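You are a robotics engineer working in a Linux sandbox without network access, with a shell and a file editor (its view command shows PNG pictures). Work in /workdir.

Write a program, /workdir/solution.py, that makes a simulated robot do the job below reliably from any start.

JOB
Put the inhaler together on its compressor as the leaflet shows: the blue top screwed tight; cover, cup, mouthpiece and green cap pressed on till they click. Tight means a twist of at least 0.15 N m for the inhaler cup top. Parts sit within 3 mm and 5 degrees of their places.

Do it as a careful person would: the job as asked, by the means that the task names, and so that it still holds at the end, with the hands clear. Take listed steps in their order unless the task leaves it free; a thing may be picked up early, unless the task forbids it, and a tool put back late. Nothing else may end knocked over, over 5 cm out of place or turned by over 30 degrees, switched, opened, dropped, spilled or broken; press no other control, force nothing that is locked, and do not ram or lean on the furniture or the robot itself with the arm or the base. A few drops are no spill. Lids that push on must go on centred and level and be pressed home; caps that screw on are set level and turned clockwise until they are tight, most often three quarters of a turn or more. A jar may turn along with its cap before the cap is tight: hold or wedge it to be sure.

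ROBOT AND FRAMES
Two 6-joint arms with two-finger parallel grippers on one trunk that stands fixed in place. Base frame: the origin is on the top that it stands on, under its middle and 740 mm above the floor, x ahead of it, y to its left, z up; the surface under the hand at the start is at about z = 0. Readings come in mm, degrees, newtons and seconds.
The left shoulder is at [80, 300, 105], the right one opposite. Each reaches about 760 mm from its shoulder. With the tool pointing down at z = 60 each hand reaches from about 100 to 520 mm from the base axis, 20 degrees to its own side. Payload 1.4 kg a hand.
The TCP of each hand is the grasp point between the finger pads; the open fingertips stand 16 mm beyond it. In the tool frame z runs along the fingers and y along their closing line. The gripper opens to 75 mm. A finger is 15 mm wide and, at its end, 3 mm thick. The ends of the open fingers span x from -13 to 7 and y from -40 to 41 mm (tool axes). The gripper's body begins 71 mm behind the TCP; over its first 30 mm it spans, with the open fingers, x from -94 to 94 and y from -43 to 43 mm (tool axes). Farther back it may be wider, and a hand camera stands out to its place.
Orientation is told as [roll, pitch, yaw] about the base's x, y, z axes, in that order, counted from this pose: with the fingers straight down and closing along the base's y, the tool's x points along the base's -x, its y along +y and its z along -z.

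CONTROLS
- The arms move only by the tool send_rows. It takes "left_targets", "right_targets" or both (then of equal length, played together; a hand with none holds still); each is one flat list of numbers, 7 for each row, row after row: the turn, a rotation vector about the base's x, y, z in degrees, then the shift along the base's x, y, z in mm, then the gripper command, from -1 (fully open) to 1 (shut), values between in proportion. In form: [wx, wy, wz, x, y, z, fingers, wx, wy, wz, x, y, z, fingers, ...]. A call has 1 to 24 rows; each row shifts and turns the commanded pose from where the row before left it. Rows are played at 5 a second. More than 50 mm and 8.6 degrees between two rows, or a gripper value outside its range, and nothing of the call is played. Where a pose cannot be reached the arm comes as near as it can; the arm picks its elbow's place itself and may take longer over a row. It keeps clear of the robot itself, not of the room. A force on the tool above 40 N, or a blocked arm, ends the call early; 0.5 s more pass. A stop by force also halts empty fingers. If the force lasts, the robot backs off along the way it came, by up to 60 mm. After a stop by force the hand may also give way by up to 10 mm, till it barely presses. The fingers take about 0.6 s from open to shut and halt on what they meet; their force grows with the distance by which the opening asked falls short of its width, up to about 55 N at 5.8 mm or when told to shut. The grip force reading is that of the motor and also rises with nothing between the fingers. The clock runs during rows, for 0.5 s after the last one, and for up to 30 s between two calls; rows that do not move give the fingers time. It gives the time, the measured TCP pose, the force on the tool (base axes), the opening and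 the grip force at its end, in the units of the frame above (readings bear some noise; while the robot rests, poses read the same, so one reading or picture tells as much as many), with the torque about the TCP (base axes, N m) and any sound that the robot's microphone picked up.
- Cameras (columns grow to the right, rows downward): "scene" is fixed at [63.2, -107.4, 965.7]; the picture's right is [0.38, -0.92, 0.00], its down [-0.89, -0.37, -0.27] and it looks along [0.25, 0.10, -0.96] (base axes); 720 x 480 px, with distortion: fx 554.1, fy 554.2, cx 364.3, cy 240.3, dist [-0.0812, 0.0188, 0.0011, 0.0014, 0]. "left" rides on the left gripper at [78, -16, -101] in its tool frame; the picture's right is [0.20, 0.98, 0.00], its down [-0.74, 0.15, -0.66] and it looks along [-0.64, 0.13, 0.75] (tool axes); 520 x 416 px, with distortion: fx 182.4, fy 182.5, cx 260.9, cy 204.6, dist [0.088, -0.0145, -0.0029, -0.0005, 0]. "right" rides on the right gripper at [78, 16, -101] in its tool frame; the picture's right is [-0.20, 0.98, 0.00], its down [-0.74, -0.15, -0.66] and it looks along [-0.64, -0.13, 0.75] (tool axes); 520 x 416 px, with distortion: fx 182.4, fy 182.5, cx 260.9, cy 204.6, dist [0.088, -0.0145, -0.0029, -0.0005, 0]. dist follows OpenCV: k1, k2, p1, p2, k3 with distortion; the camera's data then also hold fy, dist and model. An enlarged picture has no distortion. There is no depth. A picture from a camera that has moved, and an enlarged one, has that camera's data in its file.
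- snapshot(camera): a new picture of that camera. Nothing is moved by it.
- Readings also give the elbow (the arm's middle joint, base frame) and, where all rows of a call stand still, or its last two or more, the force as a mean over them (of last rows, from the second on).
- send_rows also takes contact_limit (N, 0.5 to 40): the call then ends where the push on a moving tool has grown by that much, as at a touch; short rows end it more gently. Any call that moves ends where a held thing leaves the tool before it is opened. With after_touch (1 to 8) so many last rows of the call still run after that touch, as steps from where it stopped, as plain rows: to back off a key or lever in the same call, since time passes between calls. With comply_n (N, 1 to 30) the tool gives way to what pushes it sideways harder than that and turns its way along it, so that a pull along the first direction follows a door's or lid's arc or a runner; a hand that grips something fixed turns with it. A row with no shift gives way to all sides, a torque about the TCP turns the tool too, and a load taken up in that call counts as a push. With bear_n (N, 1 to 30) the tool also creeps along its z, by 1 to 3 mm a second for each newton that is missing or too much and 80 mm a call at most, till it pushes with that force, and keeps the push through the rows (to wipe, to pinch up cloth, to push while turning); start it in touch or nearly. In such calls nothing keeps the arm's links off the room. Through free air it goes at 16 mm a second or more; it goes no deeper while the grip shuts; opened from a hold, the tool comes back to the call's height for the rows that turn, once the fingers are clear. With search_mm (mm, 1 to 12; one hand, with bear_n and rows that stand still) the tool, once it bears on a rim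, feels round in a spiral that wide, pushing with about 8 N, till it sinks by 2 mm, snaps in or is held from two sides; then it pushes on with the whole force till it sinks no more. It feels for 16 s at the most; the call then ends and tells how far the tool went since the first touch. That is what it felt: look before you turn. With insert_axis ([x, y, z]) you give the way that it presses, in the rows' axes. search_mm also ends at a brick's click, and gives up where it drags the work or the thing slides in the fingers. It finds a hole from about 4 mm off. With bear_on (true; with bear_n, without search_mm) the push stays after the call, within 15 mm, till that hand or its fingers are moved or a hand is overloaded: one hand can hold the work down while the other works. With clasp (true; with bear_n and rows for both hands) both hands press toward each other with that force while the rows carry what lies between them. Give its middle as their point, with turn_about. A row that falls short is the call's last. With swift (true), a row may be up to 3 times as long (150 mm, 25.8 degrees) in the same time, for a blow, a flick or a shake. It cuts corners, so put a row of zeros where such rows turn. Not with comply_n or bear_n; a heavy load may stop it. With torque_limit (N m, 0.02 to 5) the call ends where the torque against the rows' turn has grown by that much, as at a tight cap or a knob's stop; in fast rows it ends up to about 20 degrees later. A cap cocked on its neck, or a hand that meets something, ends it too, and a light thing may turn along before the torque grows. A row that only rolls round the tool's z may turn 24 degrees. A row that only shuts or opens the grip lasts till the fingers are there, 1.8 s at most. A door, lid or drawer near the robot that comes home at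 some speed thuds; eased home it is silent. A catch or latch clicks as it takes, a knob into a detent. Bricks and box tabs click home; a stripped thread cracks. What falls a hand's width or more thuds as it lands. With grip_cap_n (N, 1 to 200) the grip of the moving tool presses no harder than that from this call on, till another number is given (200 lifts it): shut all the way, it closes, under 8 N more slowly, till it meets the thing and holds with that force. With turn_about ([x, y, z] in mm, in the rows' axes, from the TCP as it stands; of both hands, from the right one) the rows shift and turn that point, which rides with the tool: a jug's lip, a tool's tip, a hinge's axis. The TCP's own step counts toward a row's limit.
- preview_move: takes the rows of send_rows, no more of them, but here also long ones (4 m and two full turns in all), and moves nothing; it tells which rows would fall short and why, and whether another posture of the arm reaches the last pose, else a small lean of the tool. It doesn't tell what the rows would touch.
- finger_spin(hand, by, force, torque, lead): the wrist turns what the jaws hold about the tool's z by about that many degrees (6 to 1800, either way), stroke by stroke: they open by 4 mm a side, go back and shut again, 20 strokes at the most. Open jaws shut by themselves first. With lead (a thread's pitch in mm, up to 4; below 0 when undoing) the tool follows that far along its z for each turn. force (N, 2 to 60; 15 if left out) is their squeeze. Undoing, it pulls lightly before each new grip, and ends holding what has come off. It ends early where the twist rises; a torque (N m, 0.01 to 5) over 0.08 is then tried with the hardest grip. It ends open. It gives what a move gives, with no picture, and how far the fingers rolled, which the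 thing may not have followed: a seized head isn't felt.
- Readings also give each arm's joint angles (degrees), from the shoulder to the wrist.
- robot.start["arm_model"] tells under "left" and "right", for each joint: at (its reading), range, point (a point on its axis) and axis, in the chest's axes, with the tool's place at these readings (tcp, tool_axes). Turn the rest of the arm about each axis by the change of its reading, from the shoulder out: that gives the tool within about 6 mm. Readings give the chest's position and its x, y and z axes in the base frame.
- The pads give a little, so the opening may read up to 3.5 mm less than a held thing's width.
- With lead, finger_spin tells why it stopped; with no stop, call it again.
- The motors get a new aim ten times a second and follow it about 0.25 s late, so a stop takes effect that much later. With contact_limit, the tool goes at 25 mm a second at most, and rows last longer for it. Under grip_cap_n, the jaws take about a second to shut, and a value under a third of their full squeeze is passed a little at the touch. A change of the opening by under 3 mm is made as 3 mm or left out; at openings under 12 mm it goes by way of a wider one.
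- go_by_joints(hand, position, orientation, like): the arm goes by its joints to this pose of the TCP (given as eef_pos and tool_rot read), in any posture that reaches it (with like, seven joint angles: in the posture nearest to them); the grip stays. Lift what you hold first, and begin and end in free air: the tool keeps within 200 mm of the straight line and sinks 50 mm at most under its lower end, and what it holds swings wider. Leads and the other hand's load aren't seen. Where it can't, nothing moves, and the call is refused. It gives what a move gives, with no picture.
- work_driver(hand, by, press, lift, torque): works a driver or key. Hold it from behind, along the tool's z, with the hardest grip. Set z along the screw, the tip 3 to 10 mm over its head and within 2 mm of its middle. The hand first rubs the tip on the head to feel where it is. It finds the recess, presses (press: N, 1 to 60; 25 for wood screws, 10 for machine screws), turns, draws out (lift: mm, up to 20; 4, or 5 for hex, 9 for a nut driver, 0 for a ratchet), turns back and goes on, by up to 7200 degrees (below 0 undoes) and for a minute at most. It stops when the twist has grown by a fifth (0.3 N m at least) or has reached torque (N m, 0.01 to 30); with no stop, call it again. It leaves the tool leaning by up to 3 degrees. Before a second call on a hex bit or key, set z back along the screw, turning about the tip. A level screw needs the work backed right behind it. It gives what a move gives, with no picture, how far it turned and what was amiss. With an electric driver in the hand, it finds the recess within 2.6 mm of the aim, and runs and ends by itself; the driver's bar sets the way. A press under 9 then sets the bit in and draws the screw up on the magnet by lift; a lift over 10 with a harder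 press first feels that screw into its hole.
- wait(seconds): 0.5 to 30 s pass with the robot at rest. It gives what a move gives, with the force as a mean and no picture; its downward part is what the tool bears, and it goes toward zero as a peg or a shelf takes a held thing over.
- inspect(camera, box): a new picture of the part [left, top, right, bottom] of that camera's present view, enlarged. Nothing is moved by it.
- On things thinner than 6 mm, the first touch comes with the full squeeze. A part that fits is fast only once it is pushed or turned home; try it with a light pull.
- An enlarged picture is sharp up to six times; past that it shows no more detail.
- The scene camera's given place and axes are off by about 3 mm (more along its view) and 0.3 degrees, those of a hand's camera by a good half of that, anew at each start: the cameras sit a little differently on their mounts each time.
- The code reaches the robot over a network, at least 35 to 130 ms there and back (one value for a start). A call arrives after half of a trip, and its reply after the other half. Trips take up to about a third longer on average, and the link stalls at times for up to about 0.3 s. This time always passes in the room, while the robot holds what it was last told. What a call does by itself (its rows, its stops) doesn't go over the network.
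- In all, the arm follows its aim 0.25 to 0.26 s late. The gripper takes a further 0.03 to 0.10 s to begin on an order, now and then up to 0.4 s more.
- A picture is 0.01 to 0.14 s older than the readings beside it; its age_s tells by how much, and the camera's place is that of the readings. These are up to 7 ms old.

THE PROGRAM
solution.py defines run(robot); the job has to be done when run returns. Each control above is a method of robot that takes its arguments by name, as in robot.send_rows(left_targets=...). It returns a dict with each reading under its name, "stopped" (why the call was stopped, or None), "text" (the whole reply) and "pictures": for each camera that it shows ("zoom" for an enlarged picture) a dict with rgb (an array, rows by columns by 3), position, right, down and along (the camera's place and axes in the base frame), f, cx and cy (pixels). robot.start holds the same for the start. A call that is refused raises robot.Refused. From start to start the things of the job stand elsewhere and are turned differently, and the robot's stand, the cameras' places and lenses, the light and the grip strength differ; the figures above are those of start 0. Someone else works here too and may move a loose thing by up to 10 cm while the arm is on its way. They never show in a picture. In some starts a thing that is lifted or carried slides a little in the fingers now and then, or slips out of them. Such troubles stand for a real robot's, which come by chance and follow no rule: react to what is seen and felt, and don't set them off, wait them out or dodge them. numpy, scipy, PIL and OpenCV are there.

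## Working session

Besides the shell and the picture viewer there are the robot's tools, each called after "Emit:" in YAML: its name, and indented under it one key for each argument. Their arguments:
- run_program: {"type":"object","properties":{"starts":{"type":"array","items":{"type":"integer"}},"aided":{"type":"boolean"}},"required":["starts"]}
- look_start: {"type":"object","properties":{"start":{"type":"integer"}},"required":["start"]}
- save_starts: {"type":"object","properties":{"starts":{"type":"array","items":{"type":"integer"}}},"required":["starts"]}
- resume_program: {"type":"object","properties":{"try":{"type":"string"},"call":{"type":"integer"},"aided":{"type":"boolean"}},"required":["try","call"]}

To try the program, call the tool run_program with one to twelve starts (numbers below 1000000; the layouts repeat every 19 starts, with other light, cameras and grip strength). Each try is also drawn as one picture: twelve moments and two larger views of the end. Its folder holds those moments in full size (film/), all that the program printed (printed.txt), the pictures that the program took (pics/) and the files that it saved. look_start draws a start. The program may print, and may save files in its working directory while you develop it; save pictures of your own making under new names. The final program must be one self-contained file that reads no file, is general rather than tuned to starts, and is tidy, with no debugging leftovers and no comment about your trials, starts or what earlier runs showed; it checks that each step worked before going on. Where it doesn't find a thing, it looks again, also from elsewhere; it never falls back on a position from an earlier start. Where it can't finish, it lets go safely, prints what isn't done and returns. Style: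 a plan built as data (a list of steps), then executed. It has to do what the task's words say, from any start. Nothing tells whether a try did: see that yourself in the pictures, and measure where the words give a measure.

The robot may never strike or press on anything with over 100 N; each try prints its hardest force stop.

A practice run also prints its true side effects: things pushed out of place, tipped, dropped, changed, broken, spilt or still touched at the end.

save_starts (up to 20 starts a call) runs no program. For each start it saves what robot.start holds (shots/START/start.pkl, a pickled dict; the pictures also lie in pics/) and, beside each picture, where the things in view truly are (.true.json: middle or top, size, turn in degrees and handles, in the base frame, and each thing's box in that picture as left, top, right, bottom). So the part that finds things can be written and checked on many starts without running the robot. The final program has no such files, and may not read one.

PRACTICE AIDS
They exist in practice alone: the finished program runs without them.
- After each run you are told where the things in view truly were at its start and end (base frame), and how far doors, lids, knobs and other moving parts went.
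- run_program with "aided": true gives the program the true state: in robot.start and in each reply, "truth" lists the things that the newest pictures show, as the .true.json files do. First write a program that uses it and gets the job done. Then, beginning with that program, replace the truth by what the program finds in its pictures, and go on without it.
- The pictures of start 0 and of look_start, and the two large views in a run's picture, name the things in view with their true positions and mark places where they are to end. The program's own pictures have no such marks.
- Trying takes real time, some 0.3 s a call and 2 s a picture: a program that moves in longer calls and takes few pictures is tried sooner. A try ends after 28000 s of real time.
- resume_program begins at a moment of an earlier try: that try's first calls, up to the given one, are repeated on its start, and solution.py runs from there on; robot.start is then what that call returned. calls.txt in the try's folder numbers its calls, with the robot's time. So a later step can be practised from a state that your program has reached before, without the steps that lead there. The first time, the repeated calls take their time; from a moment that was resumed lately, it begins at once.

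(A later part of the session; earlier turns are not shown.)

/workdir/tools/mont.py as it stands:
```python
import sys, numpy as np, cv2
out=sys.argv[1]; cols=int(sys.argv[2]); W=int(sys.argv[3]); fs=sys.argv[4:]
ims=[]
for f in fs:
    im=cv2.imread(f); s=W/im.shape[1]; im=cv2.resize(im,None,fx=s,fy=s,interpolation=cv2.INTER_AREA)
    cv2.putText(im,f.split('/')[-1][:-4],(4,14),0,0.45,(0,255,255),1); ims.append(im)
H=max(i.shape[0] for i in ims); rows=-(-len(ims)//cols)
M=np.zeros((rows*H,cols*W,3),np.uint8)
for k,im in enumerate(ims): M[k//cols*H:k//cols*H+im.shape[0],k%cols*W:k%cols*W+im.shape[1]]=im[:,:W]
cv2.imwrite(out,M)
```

```bash
cd /workdir/runs && for s in 22 26 29 30 38; do echo "== $s"; awk '/DONE cone/ {p=1} /DONE top/ {p=0} p' 022_start$s/log.txt | grep -E "stroke|twist|turn|onseat|compressor|short|reach" | sed -e 's/top true.*//' | cut -c1-150 | awk '{printf "%s%s", ($3=="twist"||$2=="twist" ? "" : "\n"), $0}' | tail -n 11 | cut -c1-190; echo; done
```

```text
== 22
[ 772.5] compressor [335.5 -86.1  -0. ] -93.4 ov136 compressor true [336.0, -89.0, 49.0] yaw -94.0 tilt 0 z [8.0, 89.0]
[ 785.6] onseat top 0.45 [ 0.1 -0.  -1.1] tilt 0.1 yaw 0.0 ov140 
[ 796.6] SETBACK the right arm fell short t: 795.9 | left_eef_pos: [161.2, 476.3, 154.2] | left_tool_rot: [0.4, -11.0, 60.3] | left_contact_force: [-1
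[ 796.6] top: the right arm fell short; trying again
[ 801.7] onseat top 0.47 [-1.   0.3 -0.4] tilt 0.1 yaw -0.0 ov144 
[ 806.2] turn top right False sweep 150 w 43.6 alpha 30 h -6 q [ 21   8 100  70  60 -81] [ 41   9  98  72 119  87] 1.7s
[ 816.0] onseat top 0.48 [ 0.1  0.1 -2. ] tilt 0.9 yaw -0.0 ov148 
[ 828.2] stroke 15.0/150 off [ 2.   1.7 -2.5] F [4.8 0.2 2. ] Mz 0.17 op 41.9 16.8[ 830.8]   twist 0.14 Mz after 0.02 op 58.0
[ 840.9] stroke 7.5/150 off [ 0.6  2.1 -0.6] F [3.8 0.1 1.4] Mz 0.26 op 42.5 16.3[ 843.4]   twist 0.22 Mz after 0.04 op 57.7
[ 854.0] stroke 15.0/150 off [0.2 3.2 0.4] F [ 4.7 -0.3  1.8] Mz 0.42 op 41.9 17.0[ 856.6]   twist 0.37 Mz after 0.06 op 58.0
[ 861.3] onseat top 0.49 [ 0.2 -0.2 -2.2] tilt 1.0 yaw -0.0 ov152 

== 26
[ 556.9] stroke 135.0/135 off [-2.6  2.2  3.8] F [-1.6 -5.6 -0.1] Mz 0.07 op 42.2 16.2[ 559.5]   twist 0.07 Mz after 0.0 op 57.2
[ 581.4] stroke 135.0/135 off [-2.   1.7  2.5] F [ 0.1 -4.6 -0.9] Mz 0.07 op 43.5 16.1[ 584.0]   twist 0.04 Mz after 0.03 op 57.5
[ 604.3] stroke 135.0/135 off [-2.5  2.2  4. ] F [-1.6 -6.3 -0.1] Mz 0.09 op 42.5 16.3[ 606.9]   twist 0.06 Mz after 0.04 op 57.5
[ 628.8] stroke 75.0/135 off [0.6 3.8 2.3] F [-1.7 -3.4  0.6] Mz 0.23 op 42.2 15.9[ 631.4]   twist 0.12 Mz after 0.11 op 57.2
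[ 644.3] stroke 7.5/135 off [-3.   2.3 -0.3] F [ 6.3 -0.3  2.8] Mz 0.31 op 43.5 16.3[ 646.9]   twist 0.23 Mz after 0.08 op 57.5
[ 651.5] onseat top 0.57 [ 0.1 -0.5 -1.4] tilt 0.2 yaw -0.0 ov116 
[ 651.5] turn top right False sweep 135 w 43.6 alpha 50 h 4 q [ 29  30  73  66  41 -75] [ 55  30  74  65 139  75] 1.2s
[ 655.9] onseat top 0.54 [-0.1 -0.1 -1.4] tilt 0.1 yaw -0.0 ov120 
[ 667.0] stroke 7.5/135 off [-1.6 -1.4 -6.6] F [ 6.9 -0.6  1.3] Mz 0.25 op 43.2 16.7[ 669.6]   twist 0.23 Mz after 0.03 op 57.2
[ 679.2] stroke 7.5/135 off [-1.6 -0.2  0.3] F [ 6.  -0.5  1.4] Mz 0.41 op 43.5 16.9[ 681.8]   twist 0.30 Mz after 0.11 op 57.5
[ 686.1] onseat top 0.55 [ 0.1 -0.6 -1.4] tilt 0.2 yaw -0.0 ov124 

== 29
[ 557.8] onseat top 0.44 [-0.8 -0.5  7.4] tilt 0.1 yaw 0.0 ov135 
[ 575.1] stroke 135.0/135 off [ 1.7  1.5 -6.8] F [-6.6 -0.9 -2.8] Mz 0.1 op 42.4 18.0[ 577.9]   twist 0.06 Mz after 0.04 op 57.2
[ 600.3] stroke 135.0/135 off [ 1.1  0.3 -2.4] F [-4.9 -0.3 -2.7] Mz 0.11 op 43.2 18.0[ 602.7]   twist 0.10 Mz after 0.02 op 57.6
[ 622.9] stroke 135.0/135 off [ 1.3  0.6 -1.6] F [-6.1  0.1  0.1] Mz 0.06 op 42.4 17.1[ 625.6]   twist 0.05 Mz after 0.01 op 57.2
[ 646.8] stroke 135.0/135 off [ 1.2  0.2 -2.5] F [-6.7 -0.1 -0.9] Mz 0.08 op 43.6 16.9[ 649.6]   twist 0.08 Mz after 0.02 op 57.6
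[ 670.0] stroke 135.0/135 off [ 0.7 -0.9 -1.9] F [-6.2  0.4 -0.2] Mz 0.1 op 42.4 16.6[ 672.6]   twist 0.05 Mz after 0.06 op 57.2
[ 694.9] stroke 135.0/135 off [ 0.5 -0.4 -3.2] F [-6.1  0.4  0.2] Mz 0.07 op 43.6 16.0[ 697.6]   twist 0.03 Mz after 0.05 op 57.6
[ 718.1] stroke 135.0/135 off [ 0.8  0.  -3.2] F [-6.2  0.  -0.3] Mz 0.1 op 42.4 16.6[ 720.8]   twist 0.09 Mz after 0.02 op 57.2
[ 742.5] stroke 67.5/135 off [ 2.5 -1.6 -0.8] F [ 1.  -4.3  0.1] Mz 0.29 op 43.2 16.4[ 744.9]   twist 0.24 Mz after 0.05 op 58.0
[ 759.1] stroke 22.5/135 off [8.1 0.7 0.2] F [ 1.5 -5.2  0.4] Mz 0.45 op 42.8 20.0[ 761.8]   twist 0.39 Mz after 0.05 op 57.6
[ 767.1] onseat top 0.50 [-1.3 -0.7 -0.9] tilt 0.1 yaw 0.0 ov139 

== 30
[ 443.7] stroke 135.0/135 off [-1.8  1.2 -0.2] F [-3.4 -1.4 -0.3] Mz 0.07 op 42.2 17.1[ 446.3]   twist 0.05 Mz after 0.02 op 57.2
[ 466.4] stroke 135.0/135 off [-1.9  0.9 -1.1] F [-4.4 -2.  -1.1] Mz 0.05 op 43.3 16.7[ 469.1]   twist 0.03 Mz after 0.03 op 57.2
[ 489.5] stroke 135.0/135 off [-1.7  0.7 -0.7] F [-3.5 -1.9  0. ] Mz 0.09 op 42.2 17.0[ 492.1]   twist 0.02 Mz after 0.07 op 57.2
[ 512.9] stroke 135.0/135 off [-1.8  0.9 -0.9] F [-3.7 -1.3 -0.3] Mz 0.06 op 43.3 16.6[ 515.5]   twist 0.03 Mz after 0.04 op 57.2
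[ 536.0] stroke 135.0/135 off [-1.5  0.4 -2.3] F [-5.1 -1.2  0. ] Mz 0.04 op 42.2 17.5[ 538.7]   twist 0.03 Mz after 0.02 op 57.2
[ 558.7] stroke 60.0/135 off [ 0.4  0.9 -0.9] F [ 2.6 -1.8  1.7] Mz 0.22 op 42.9 16.5[ 561.3]   twist 0.18 Mz after 0.04 op 58.1
[ 568.1] onseat top 0.37 [-0.   0.  -1.3] tilt 0.4 yaw 0.0 ov112 
[ 568.1] turn top left False sweep 165 w 43.6 alpha 10 h -0 q [ 17   7  97  74 100  81] [ 17   7  98  73  80 -84] 1.7s
[ 574.3] onseat top 0.44 [ 0. -0. -1.] tilt 0.3 yaw -0.0 ov116 
[ 587.2] stroke 15.0/165 off [-2.4 -1.9 -0.6] F [ 2.8 -1.2  3. ] Mz 0.36 op 43.1 19.3[ 589.9]   twist 0.25 Mz after 0.09 op 58.1
[ 594.7] onseat top 0.45 [ 0.  -0.2 -0.9] tilt 0.3 yaw -0.0 ov120 

== 38
[ 500.3] turn top left False sweep 135 w 43.6 alpha 60 h 4 q [ 53  32  74  62 148  79] [ 22  33  72  65  29 -74] 1.9s
[ 511.6] onseat top 0.51 [-0.5 -0.4  7.1] tilt 0.5 yaw 0.0 ov129 
[ 528.3] stroke 135.0/135 off [-1.5 -1.2 -3.7] F [-5.9 -1.6  0.2] Mz 0.05 op 43.3 16.1[ 530.9]   twist 0.02 Mz after 0.03 op 57.4
[ 554.1] stroke 135.0/135 off [-2.4 -4.5 -3.2] F [-5.8 -3.1  0.1] Mz 0.06 op 42.2 16.0[ 556.7]   twist 0.01 Mz after 0.04 op 57.2
[ 578.7] stroke 135.0/135 off [-2.3 -3.4 -2.8] F [-6.6 -2.   0.2] Mz 0.07 op 43.3 16.0[ 581.2]   twist 0.03 Mz after 0.02 op 57.4
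[ 603.4] stroke 135.0/135 off [-2.4 -3.6 -3.4] F [-7.1 -2.4 -0.6] Mz 0.06 op 42.2 15.8[ 605.9]   twist 0.01 Mz after 0.03 op 57.2
[ 627.8] stroke 135.0/135 off [-2.6 -3.9 -2.6] F [-7.2 -2.7  0.4] Mz 0.07 op 43.3 16.2[ 630.4]   twist 0.03 Mz after 0.03 op 57.4
[ 651.7] stroke 135.0/135 off [-2.5 -2.5 -2.6] F [-7.6 -2.3  0.7] Mz 0.08 op 42.4 16.9[ 654.2]   twist 0.02 Mz after 0.04 op 57.4
[ 677.2] stroke 135.0/135 off [-2.6 -2.7 -2.8] F [-7.9 -1.8 -0.4] Mz 0.06 op 43.3 16.4[ 679.7]   twist -0.00 Mz after 0.05 op 57.4
[ 701.1] stroke 60.0/135 off [ 2.4 -2.5 -0.2] F [ 3.  -4.5  1.1] Mz 0.31 op 42.2 16.5[ 703.6]   twist 0.27 Mz after 0.04 op 57.2
[ 710.5] onseat top 0.50 [-0.4 -0.1 -1. ] tilt 0.2 yaw 0.0 ov133 
```

```bash
cd /workdir/runs && awk '/DONE cone/ {p=1} /DONE top/ {p=0} p' 022_start22/log.txt | grep -v -E "grip" | sed -e 's/top true.*//' | cut -c1-170 | sed -n '/turn top/,/815/p' | head -48; awk '$1>=786 && $1<=800' 022_start22/trace.txt | cut -c1-150
```

```text
[ 571.7] turn top right False sweep 150 w 43.6 alpha 30 h -6 q [ 20  11  95  74  59 -82] [ 40  11  95  73 119  86] 1.7s
[ 582.6]   wide r ok sup 0.75 n 227 [-2.1  1.2 -1.4] [-0.2 -0.1  0.2] err [ 0.4 -0.  -0.  -2.   0.5 -1.5 -8.7  2.5 -1. ] ov129
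[ 582.6]   close r ok sup 0.67 n 160 [-0.3  0.1 -0.7] [0.1 0.1 0. ] err [ 0.4 -0.1 -0.1 -1.9  0.6 -1.5 -8.5  2.6 -0.8] ov130 ov131
[ 582.6] onseat top 0.50 [-0.1  0.2  6.8] tilt 0.2 yaw -0.0 ov132 
[ 598.5] stroke 150.0/150 off [-0.9  2.1  0.6] F [-1.5 -3.1  0.2] Mz 0.11 op 41.9 16.8
[ 601.0]   twist 0.07 Mz after 0.03 op 57.7
[ 623.5] stroke 150.0/150 off [-0.2  0.8  1. ] F [-1.4 -1.3 -0.5] Mz 0.08 op 41.9 15.8
[ 626.0]   twist 0.02 Mz after 0.05 op 58.0
[ 648.8] stroke 150.0/150 off [0.6 0.5 0.9] F [-2.1 -2.3 -0.1] Mz 0.07 op 42.2 15.9
[ 651.4]   twist 0.03 Mz after 0.03 op 58.0
[ 672.1] stroke 150.0/150 off [0.2 1.2 0.7] F [-1.6 -3.1 -0.7] Mz 0.06 op 41.9 16.9
[ 674.6]   twist 0.01 Mz after 0.06 op 57.7
[ 697.7] stroke 150.0/150 off [-0.2  1.3  0.4] F [-2.3 -3.  -0.2] Mz 0.09 op 41.9 16.2
[ 700.2]   twist 0.05 Mz after 0.04 op 57.7
[ 721.0] stroke 150.0/150 off [ 0.3  0.6 -0.2] F [-2.4 -3.6  0.1] Mz 0.07 op 41.9 16.1
[ 723.5]   twist 0.05 Mz after 0.02 op 57.7
[ 743.9]    >> send_rows stopped in row 6 (right hand): the torque grew by the amount asked; the commanded pose is now the measured one None
[ 744.7] SETBACK the right arm stopped: stopped in row 6 (right hand): the torque grew by the amount asked
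[ 747.4] stroke 120.0/150 off [-2.1  1.3 -1. ] F [-2.3 -3.7 -0.7] Mz 0.39 op 42.5 22.1
[ 750.0]   twist 0.39 Mz after 0.03 op 57.7
[ 759.4]   wide r ok sup 0.51 n 230 [-6.   0.6  1.2] [-0.5 -1.9 -0.2] err [ 0.1  0.9 -0.2 -1.  -0.4 -2.   0.9  1.4  1.2] ov133
[ 759.4]   close r FAIL sup 0.29 n 167 [-0.3  0.4 -0.6] [-0.5  0.1 -0.6] err [ 0.1  0.9 -0.2 -1.  -0.4 -2.   0.9  1.4  1.2] ov134 ov135
[ 759.4] SETBACK the compressor isn't where it was
[ 759.4] top: the compressor isn't where it was; trying again
[ 762.9] SETBACK out of the right arm's reach
[ 772.5] compressor [335.5 -86.1  -0. ] -93.4 ov136 compressor true [336.0, -89.0, 49.0] yaw -94.0 tilt 0 z [8.0, 89.0]
[ 772.5] plan top right final w 43.6 alpha 20 h 15 q [ 34   5  96  66 105  49] [ 31   2 101  59  82 -22] 4.5s
[ 785.6]   wide r ok sup 0.60 n 258 [ 5.8 -2.9 -3.7] [-0.3  1.9  0.4] err [ 1.3  0.6 -0.7 -1.2  0.6 -0.5 -5.1 -1.8 -0.1] ov137
[ 785.6]   close r ok sup 0.50 n 170 [ 1.   0.  -0.3] [-0.   0.4 -0.1] err [ 1.5  0.5 -0.7 -1.3  0.8 -0.4 -6.  -2.8 -0.9] ov138 ov139
[ 785.6] onseat top 0.45 [ 0.1 -0.  -1.1] tilt 0.1 yaw 0.0 ov140 
[ 791.0]   atpick [-0.1  0.5  0.3] F [-0.4 -0.6 -0.9]
[ 796.6] SETBACK the right arm fell short t: 795.9 | left_eef_pos: [161.2, 476.3, 154.2] | left_tool_rot: [0.4, -11.0, 60.3] | left_contact_force: [-1.4, 0.1, -0.8] | lef
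[ 796.6] top: the right arm fell short; trying again
[ 801.7]   wide r ok sup 0.58 n 246 [-1.5 -3.7 -2.5] [ 0.1 -0.7  0.1] err [ 1.4  0.5 -0.7 -1.2  0.4 -0.4 -4.4 -0.3  0.4] ov141
[ 801.7]   close r ok sup 0.59 n 141 [-2.9 -2.   1.1] [-0.   0.5 -0.4] err [ 1.5  0.7 -0.8 -1.6  0.5 -0.6 -4.2  0.4  0.3] ov142 ov143
[ 801.7] onseat top 0.47 [-1.   0.3 -0.4] tilt 0.1 yaw -0.0 ov144 
[ 806.2] turn top right False sweep 150 w 43.6 alpha 30 h -6 q [ 21   8 100  70  60 -81] [ 41   9  98  72 119  87] 1.7s
[ 816.0]   wide r ok sup 0.61 n 224 [-2.7 -0.7  0.4] [-0.2 -0.8  0.2] err [ 1.8  1.  -1.1 -1.5  0.2  0.1 -1.5 -1.8 -0.3] ov145
[ 816.0]   close r ok sup 0.59 n 152 [-0.4  0.1  0.3] [-0.2  0.9 -0.6] err [ 1.6  1.  -1.  -1.8  0.3 -0.8 -2.9 -1.  -0.3] ov146 ov147
[ 816.0] onseat top 0.48 [ 0.1  0.1 -2. ] tilt 0.9 yaw -0.0 ov148 
[ 824.1]    >> send_rows stopped in row 4 (right hand): the torque grew by the amount asked; the commanded pose is now the measured one None
[ 825.0] SETBACK the right arm stopped: stopped in row 4 (right hand): the torque grew by the amount asked
[ 828.2] stroke 15.0/150 off [ 2.   1.7 -2.5] F [4.8 0.2 2. ] Mz 0.17 op 41.9 16.8
[ 830.8]   twist 0.14 Mz after 0.02 op 58.0
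[ 837.4]    >> send_rows stopped in row 3 (right hand): the torque grew by the amount asked; the commanded pose is now the measured one None
[ 838.1] SETBACK the right arm stopped: stopped in row 3 (right hand): the torque grew by the amount asked
[ 840.9] stroke 7.5/150 off [ 0.6  2.1 -0.6] F [3.8 0.1 1.4] Mz 0.26 op 42.5 16.3
[ 843.4]   twist 0.22 Mz after 0.04 op 57.7
 789.5 r play2/follow/go              lag   0.56  -0.97  -0.44   0.62   0.56   0.74 | moved  -2.53   1.89   9.27 -10.16  -1.43  -2.36 | slack   0.35  
 791.0 r play2/trim/g                 lag   0.10   0.00   0.19   0.17  -0.11   0.02 | moved   0.11  -0.05   0.03  -0.22   0.60   0.05 | slack   0.37  
 792.9 r play2/fingers/grasp          lag  -0.00   0.08   0.13  -0.01  -0.06   0.06 | moved   0.01   0.03  -0.03  -0.05  -0.04   0.09 | slack   0.37  
 793.7 r play2/fingers/grasp          lag  -0.00   0.08   0.13  -0.01  -0.06   0.06 | moved   0.00   0.00   0.00   0.00   0.00   0.00 | slack   0.37  
 795.9 r play2/follow/go              lag   0.03   1.34   3.41  -1.70  -0.62   0.41 | moved   0.04   2.62  -4.61   5.45  -0.61   0.44 | slack   0.37  
 798.0 l play2/fingers/recover        lag  -0.03  -0.04   0.22  -0.02   0.01  -0.04 | moved  -0.07   0.02  -0.01  -0.00  -0.01  -0.07 | slack   0.40  
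 799.4 r play2/fingers/let_go         lag  -0.06   0.11   0.09   0.27   0.18  -0.03 | moved  -0.05   0.06  -0.06   0.23   0.19   0.00 | slack   0.37  
```

```bash
cd /workdir/runs && for s in 22 38 26 29 30; do echo "== $s"; awk '/\] seat /{n++; last=$0} /push dip/{split(last,a,"ERR"); sub(/.*seat /,"",a[1]); sub(/ .*/,"",a[1]); printf "\n%-10s n=%d ERR%s |", a[1], n, substr(a[2],1,26); n=0} /push (dip|stir)/{x=$0; sub(/.*push /,"",x); sub(/ F .*/,"",x); printf " %s", x} /push [0-9]/{x=$0; sub(/.*push /,"",x); sub(/ .*/,"",x); if (snap) {printf " snap@%s", x; snap=0}} /snap/{snap=1}' 022_start$s/log.txt; echo; done | cut -c1-170
```

```text
== 22

filter     n=5 ERR 0.0 -0.0 -0.8 truetilt 1 | dip [-1.1  1.3  3.4]
cover      n=3 ERR -0.8 -0.1 -0.4 truetilt 1 | dip [-0.7  0.2  2.5] snap@18
cup        n=5 ERR 0.7 0.5 -0.3 truetilt 1 | dip [-0.2 -0.4  8.8] stir [0.1 0.2 1.4] snap@18
cone       n=5 ERR 1.4 -0.9 -2.3 truetilt 3 | dip [-0.2 -0.6 19.8]
top        n=4 ERR 0.1 0.5 -1.1 truetilt 0 | dip [-0.6 -0.3  6.8]
mouthpiece n=3 ERR 0.3 -0.7 0.2 truetilt 1 t | dip [ 0.6  0.7 12.1] stir [-0.1  0.5  5.2] snap@18
cap        n=4 ERR 1.3 0.8 0.2 truetilt 1 | dip [0.5 0.3 0.6] snap@15
== 38

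filter     n=4 ERR 4.1 -0.8 -0.7 truetilt 17 | dip [ 2.3 -2.   6.5] stir [ 2.5 -2.3  3.6]
filter     n=2 ERR 3.6 1.9 -1.7 truetilt 180 | dip [ 2.2 -1.4  3. ]
cover      n=3 ERR 0.6 -0.2 -0.4 truetilt 0 | dip [-0.9 -0.7  2.9] snap@18
cup        n=4 ERR -0.1 -0.4 -0.0 truetilt 1 | dip [-0.9  0.2  4. ] snap@15
cone       n=4 ERR 2.2 -0.4 -2.0 truetilt 3 | dip [ 0.5  0.1 21.2]
top        n=3 ERR -0.4 -0.8 -1.1 truetilt 1 | dip [-0.2  0.6  7.1]
mouthpiece n=5 ERR 1.9 -0.3 -0.1 truetilt 0  | dip [ 1.2 -1.1  9.8] snap@18
cap        n=7 ERR 1.1 0.1 -0.6 truetilt 1 | dip [ 0.9 -0.7  0.3] snap@15
== 26

filter     n=4 ERR 0.5 -0.3 -1.0 truetilt 18 | dip [-0.9 -0.6  0.3]
cover      n=5 ERR 0.1 0.2 -1.1 truetilt 0 | dip [-1.3 -1.   2.6] snap@15
cup        n=5 ERR 1.1 0.8 -0.1 truetilt 0 | dip [0.7 0.3 4.3] snap@15
cone       n=3 ERR 0.7 0.6 -2.2 truetilt 3 | dip [ 0.1 -0.8 23.5]
top        n=3 ERR -0.0 0.4 -1.0 truetilt 1 | dip [-0.7 -0.4  7.1]
mouthpiece n=2 ERR -0.0 -0.3 -0.3 truetilt 1 | dip [ 0.2  0.4 11.1] stir [ 0.  -0.1  4.1] snap@21
cap        n=6 ERR 1.2 -0.1 -1.0 truetilt 1 | dip [ 1.3 -0.2  0.9] snap@18
== 29

filter     n=5 ERR 0.6 0.5 -0.1 truetilt 0 | dip [0.5 0.2 1.3]
cover      n=5 ERR 0.6 -0.0 -1.2 truetilt 1 | dip [-0.   0.7  0.6] snap@15
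cup        n=5 ERR -0.5 0.7 0.6 truetilt 0 | dip [-0.3  0.   9.2] stir [-0.4 -0.8  1.7] snap@18
cone       n=4 ERR 1.0 -0.7 -1.7 truetilt 3 | dip [ 0.2  0.1 23.2]
top        n=4 ERR -0.5 -0.8 -0.1 truetilt 1 | dip [-0.8  0.6  6. ]
mouthpiece n=5 ERR 0.2 0.6 -0.7 truetilt 1 t | dip [ 0.1  0.5 11. ] stir [-0.4 -0.2  4.1] snap@21
cap        n=6 ERR 0.5 -0.9 -0.3 truetilt 1 | dip [ 0.5 -1.1  1.8] snap@18
== 30

filter     n=3 ERR 0.9 -0.5 -1.7 truetilt 1 | dip [-1.   0.1 -0.4]
cover      n=4 ERR 0.8 0.4 -0.6 truetilt 0 | dip [-0.4  0.9  1.2] snap@15
cup        n=5 ERR -0.1 -0.5 -0.7 truetilt 1 | dip [-0.6 -0.2  4.2] snap@18
cone       n=2 ERR -0.5 -0.1 -2.4 truetilt 1 | dip [ 0.6  0.2 21.6]
top        n=4 ERR 0.8 0.6 -0.9 truetilt 0 | dip [-0.4  0.4  6.2]
mouthpiece n=5 ERR -1.6 -0.5 0.0 truetilt 2  | dip [-0.1  0.1 14.6] stir [-0.6 -1.2  3.9] snap@21 stir [ -5.8  -1.4 -15.8] stir [ -7.4  -2.3 -19.9] stir [ -6.4  -5.2 -13.
```

```bash
cd /workdir/runs && awk '/DONE filter/ {exit} /plan filter/ {p=1} p' 022_start38/log.txt | grep -v -E "wide|trim" | sed -e 's/err \[.*\] ov/ov/' | cut -c1-170 | head -50
```

```text
[  53.8] plan filter left via [267.8  27.8  17.3] tilt 90 w 18.6 alpha 80 h 10 q [ 55  23 105  59  81  58] [ 65  26  99  60  99 -67] 14.0s
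[  76.3]  recognise filter 0.82 [180.7  17.3  11.2] tilt 91 dir -1 0.7s ov020 filter true [185.0, 12.0, 9.0] yaw -91.0 tilt 90 z [-4.0, 22.0]
[  84.3]   atpick [-0.5 -0.3  1. ] F [0.2 0.  0. ]
[  89.3]   grip filter sup 0.65/0.66 n 58 [ 0.   0.7 -0.7] [-0.1  0.1 -0.2] op 18.1 5.7 ov021
[  99.9]   grip filter sup 0.57/0.59 n 58 [ 0.1  0.  -0.1] [-0.  -0.1  0.1] op 18.1 5.7 ov023
[ 106.5] plan filter left final w 18.6 alpha 70 h 23 q [ 70  31  93  66 107 -61] [ 45  14 123 -26  89   3] 2.1s
[ 110.6]  recognise filter 0.90 [259.7  20.8  17.1] tilt 90 dir -135 0.3s ov025 filter true [263.0, 17.0, 17.0] yaw 135.0 tilt 90 z [4.0, 30.0]
[ 115.5]   atpick [-0.4  0.5  0.3] F [-0.4  0.9 -0.2]
[ 120.5]   grip filter sup 0.74/0.73 n 82 [-1.   0.6 -0. ] [-0.2 -0.1  0.2] op 17.7 9.5 ov026
[ 130.3]   grip filter sup 0.70/0.70 n 40 [ 0.1  0.  -0.1] [ 0.   0.2 -0.1] op 17.7 9.0 
[ 130.3]   close l ok sup 0.55 n 165 [ 0.9 -0.5  0.2] [-0.   0.4  0.1] ov028 ov029
[ 130.3] seat filter miss [-6.   1.1 66.8] tilt 1.7  ERR 0.8 -0.7 -1.6 truetilt 179
[ 146.6]   grip filter sup 0.74/0.74 n 78 [-0.1 -0.   0.1] [ 0.  -0.1 -0. ] op 17.7 8.7 
[ 146.6]   close l ok sup 0.63 n 173 [-4.4  1.5 -0.2] [ 0.1 -0.2 -0. ] ov031 ov032
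[ 146.6] seat filter miss [ 3.5 -0.4 16.1] tilt 0.2  ERR 3.5 0.0 -0.3 truetilt 180
[ 152.4]   grip filter sup 0.73/0.74 n 78 [ 0. -0. -0.] [-0.  0.  0.] op 17.7 9.3 
[ 152.4]   close l ok sup 0.65 n 172 [-1.9  2.3 -0.2] [ 0.  -0.1  0. ] ov034 ov035
[ 152.4] seat filter miss [ 0.6 -0.9 16.2] tilt 0.9  ERR 4.1 1.2 -1.2 truetilt 179
[ 158.1]   grip filter sup 0.73/0.73 n 79 [-0. -0.  0.] [ 0.  -0.1 -0.1] op 17.7 8.3 
[ 158.1]   close l ok sup 0.58 n 174 [-1.1  1.1 -0.3] [-0. -0.  0.] ov037 ov038
[ 158.1] seat filter miss [ 0.3 -0.3 14.7] tilt 1.2  ERR 4.1 -0.8 -0.7 truetilt 179
[ 161.5]   push dip [ 2.3 -2.   6.5] F [-2.2  2.1  1.5] op 17.7
[ 165.3]   push stir [ 2.5 -2.3  3.6] F [-2.4  2.5  0.7] op 17.7
[ 167.3]   push line [ 2.2 -2.5  4.1] F [ 4.7 -4.1 -0.2] op 17.7
[ 169.1]   grip filter sup 0.73/0.73 n 77 [-0.  0. -0.] [-0.   0.1  0.1] op 17.7 8.8 
[ 169.1]   close l ok sup 0.65 n 142 [-0.6  0.1 -0.2] [-0.2 -0.4 -0.1] ov040 ov041
[ 169.1] seat filter miss [ 0.7  0.7 12.6] tilt 0.6  ERR 3.7 0.2 -0.8 truetilt 180
[ 174.7]   grip filter sup 0.73/0.73 n 77 [-0.1 -0.   0.1] [ 0.  0. -0.] op 17.7 9.0 
[ 174.7]   close l ok sup 0.61 n 146 [ 0.3 -0.3 -0.5] [-0.1 -0.4 -0.1] ov043 ov044
[ 174.7] seat filter miss [-0.4 -0.  12.7] tilt 0.9  ERR 3.6 1.9 -1.7 truetilt 180
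[ 177.9]   push dip [ 2.2 -1.4  3. ] F [-2.   1.6  1.1] op 17.7
[ 179.7]   push line [ 1.3 -2.   3.3] F [ 3.2 -2.7 -1. ] op 17.7
[ 183.5]   close l ok sup 0.72 n 170 [ 0.1  0.  -0.5] [-0.1 -0.2  0.1] ov046 ov047
[ 183.5] onseat filter 0.80 [ 0.5 -0.6 -0.8] tilt 0.6 yaw -0.0 ov048 filter true [417.0, -71.0, 87.0] yaw -100.0 tilt 180 z [76.0, 98.0]
```

```bash
cd /workdir/runs/022_start38 && python ../../tools/mont.py /tmp/m.png 3 520 ov029.jpg ov031.jpg ov032.jpg ov038.jpg ov044.jpg ov047.jpg
```

```text
(no output)
```

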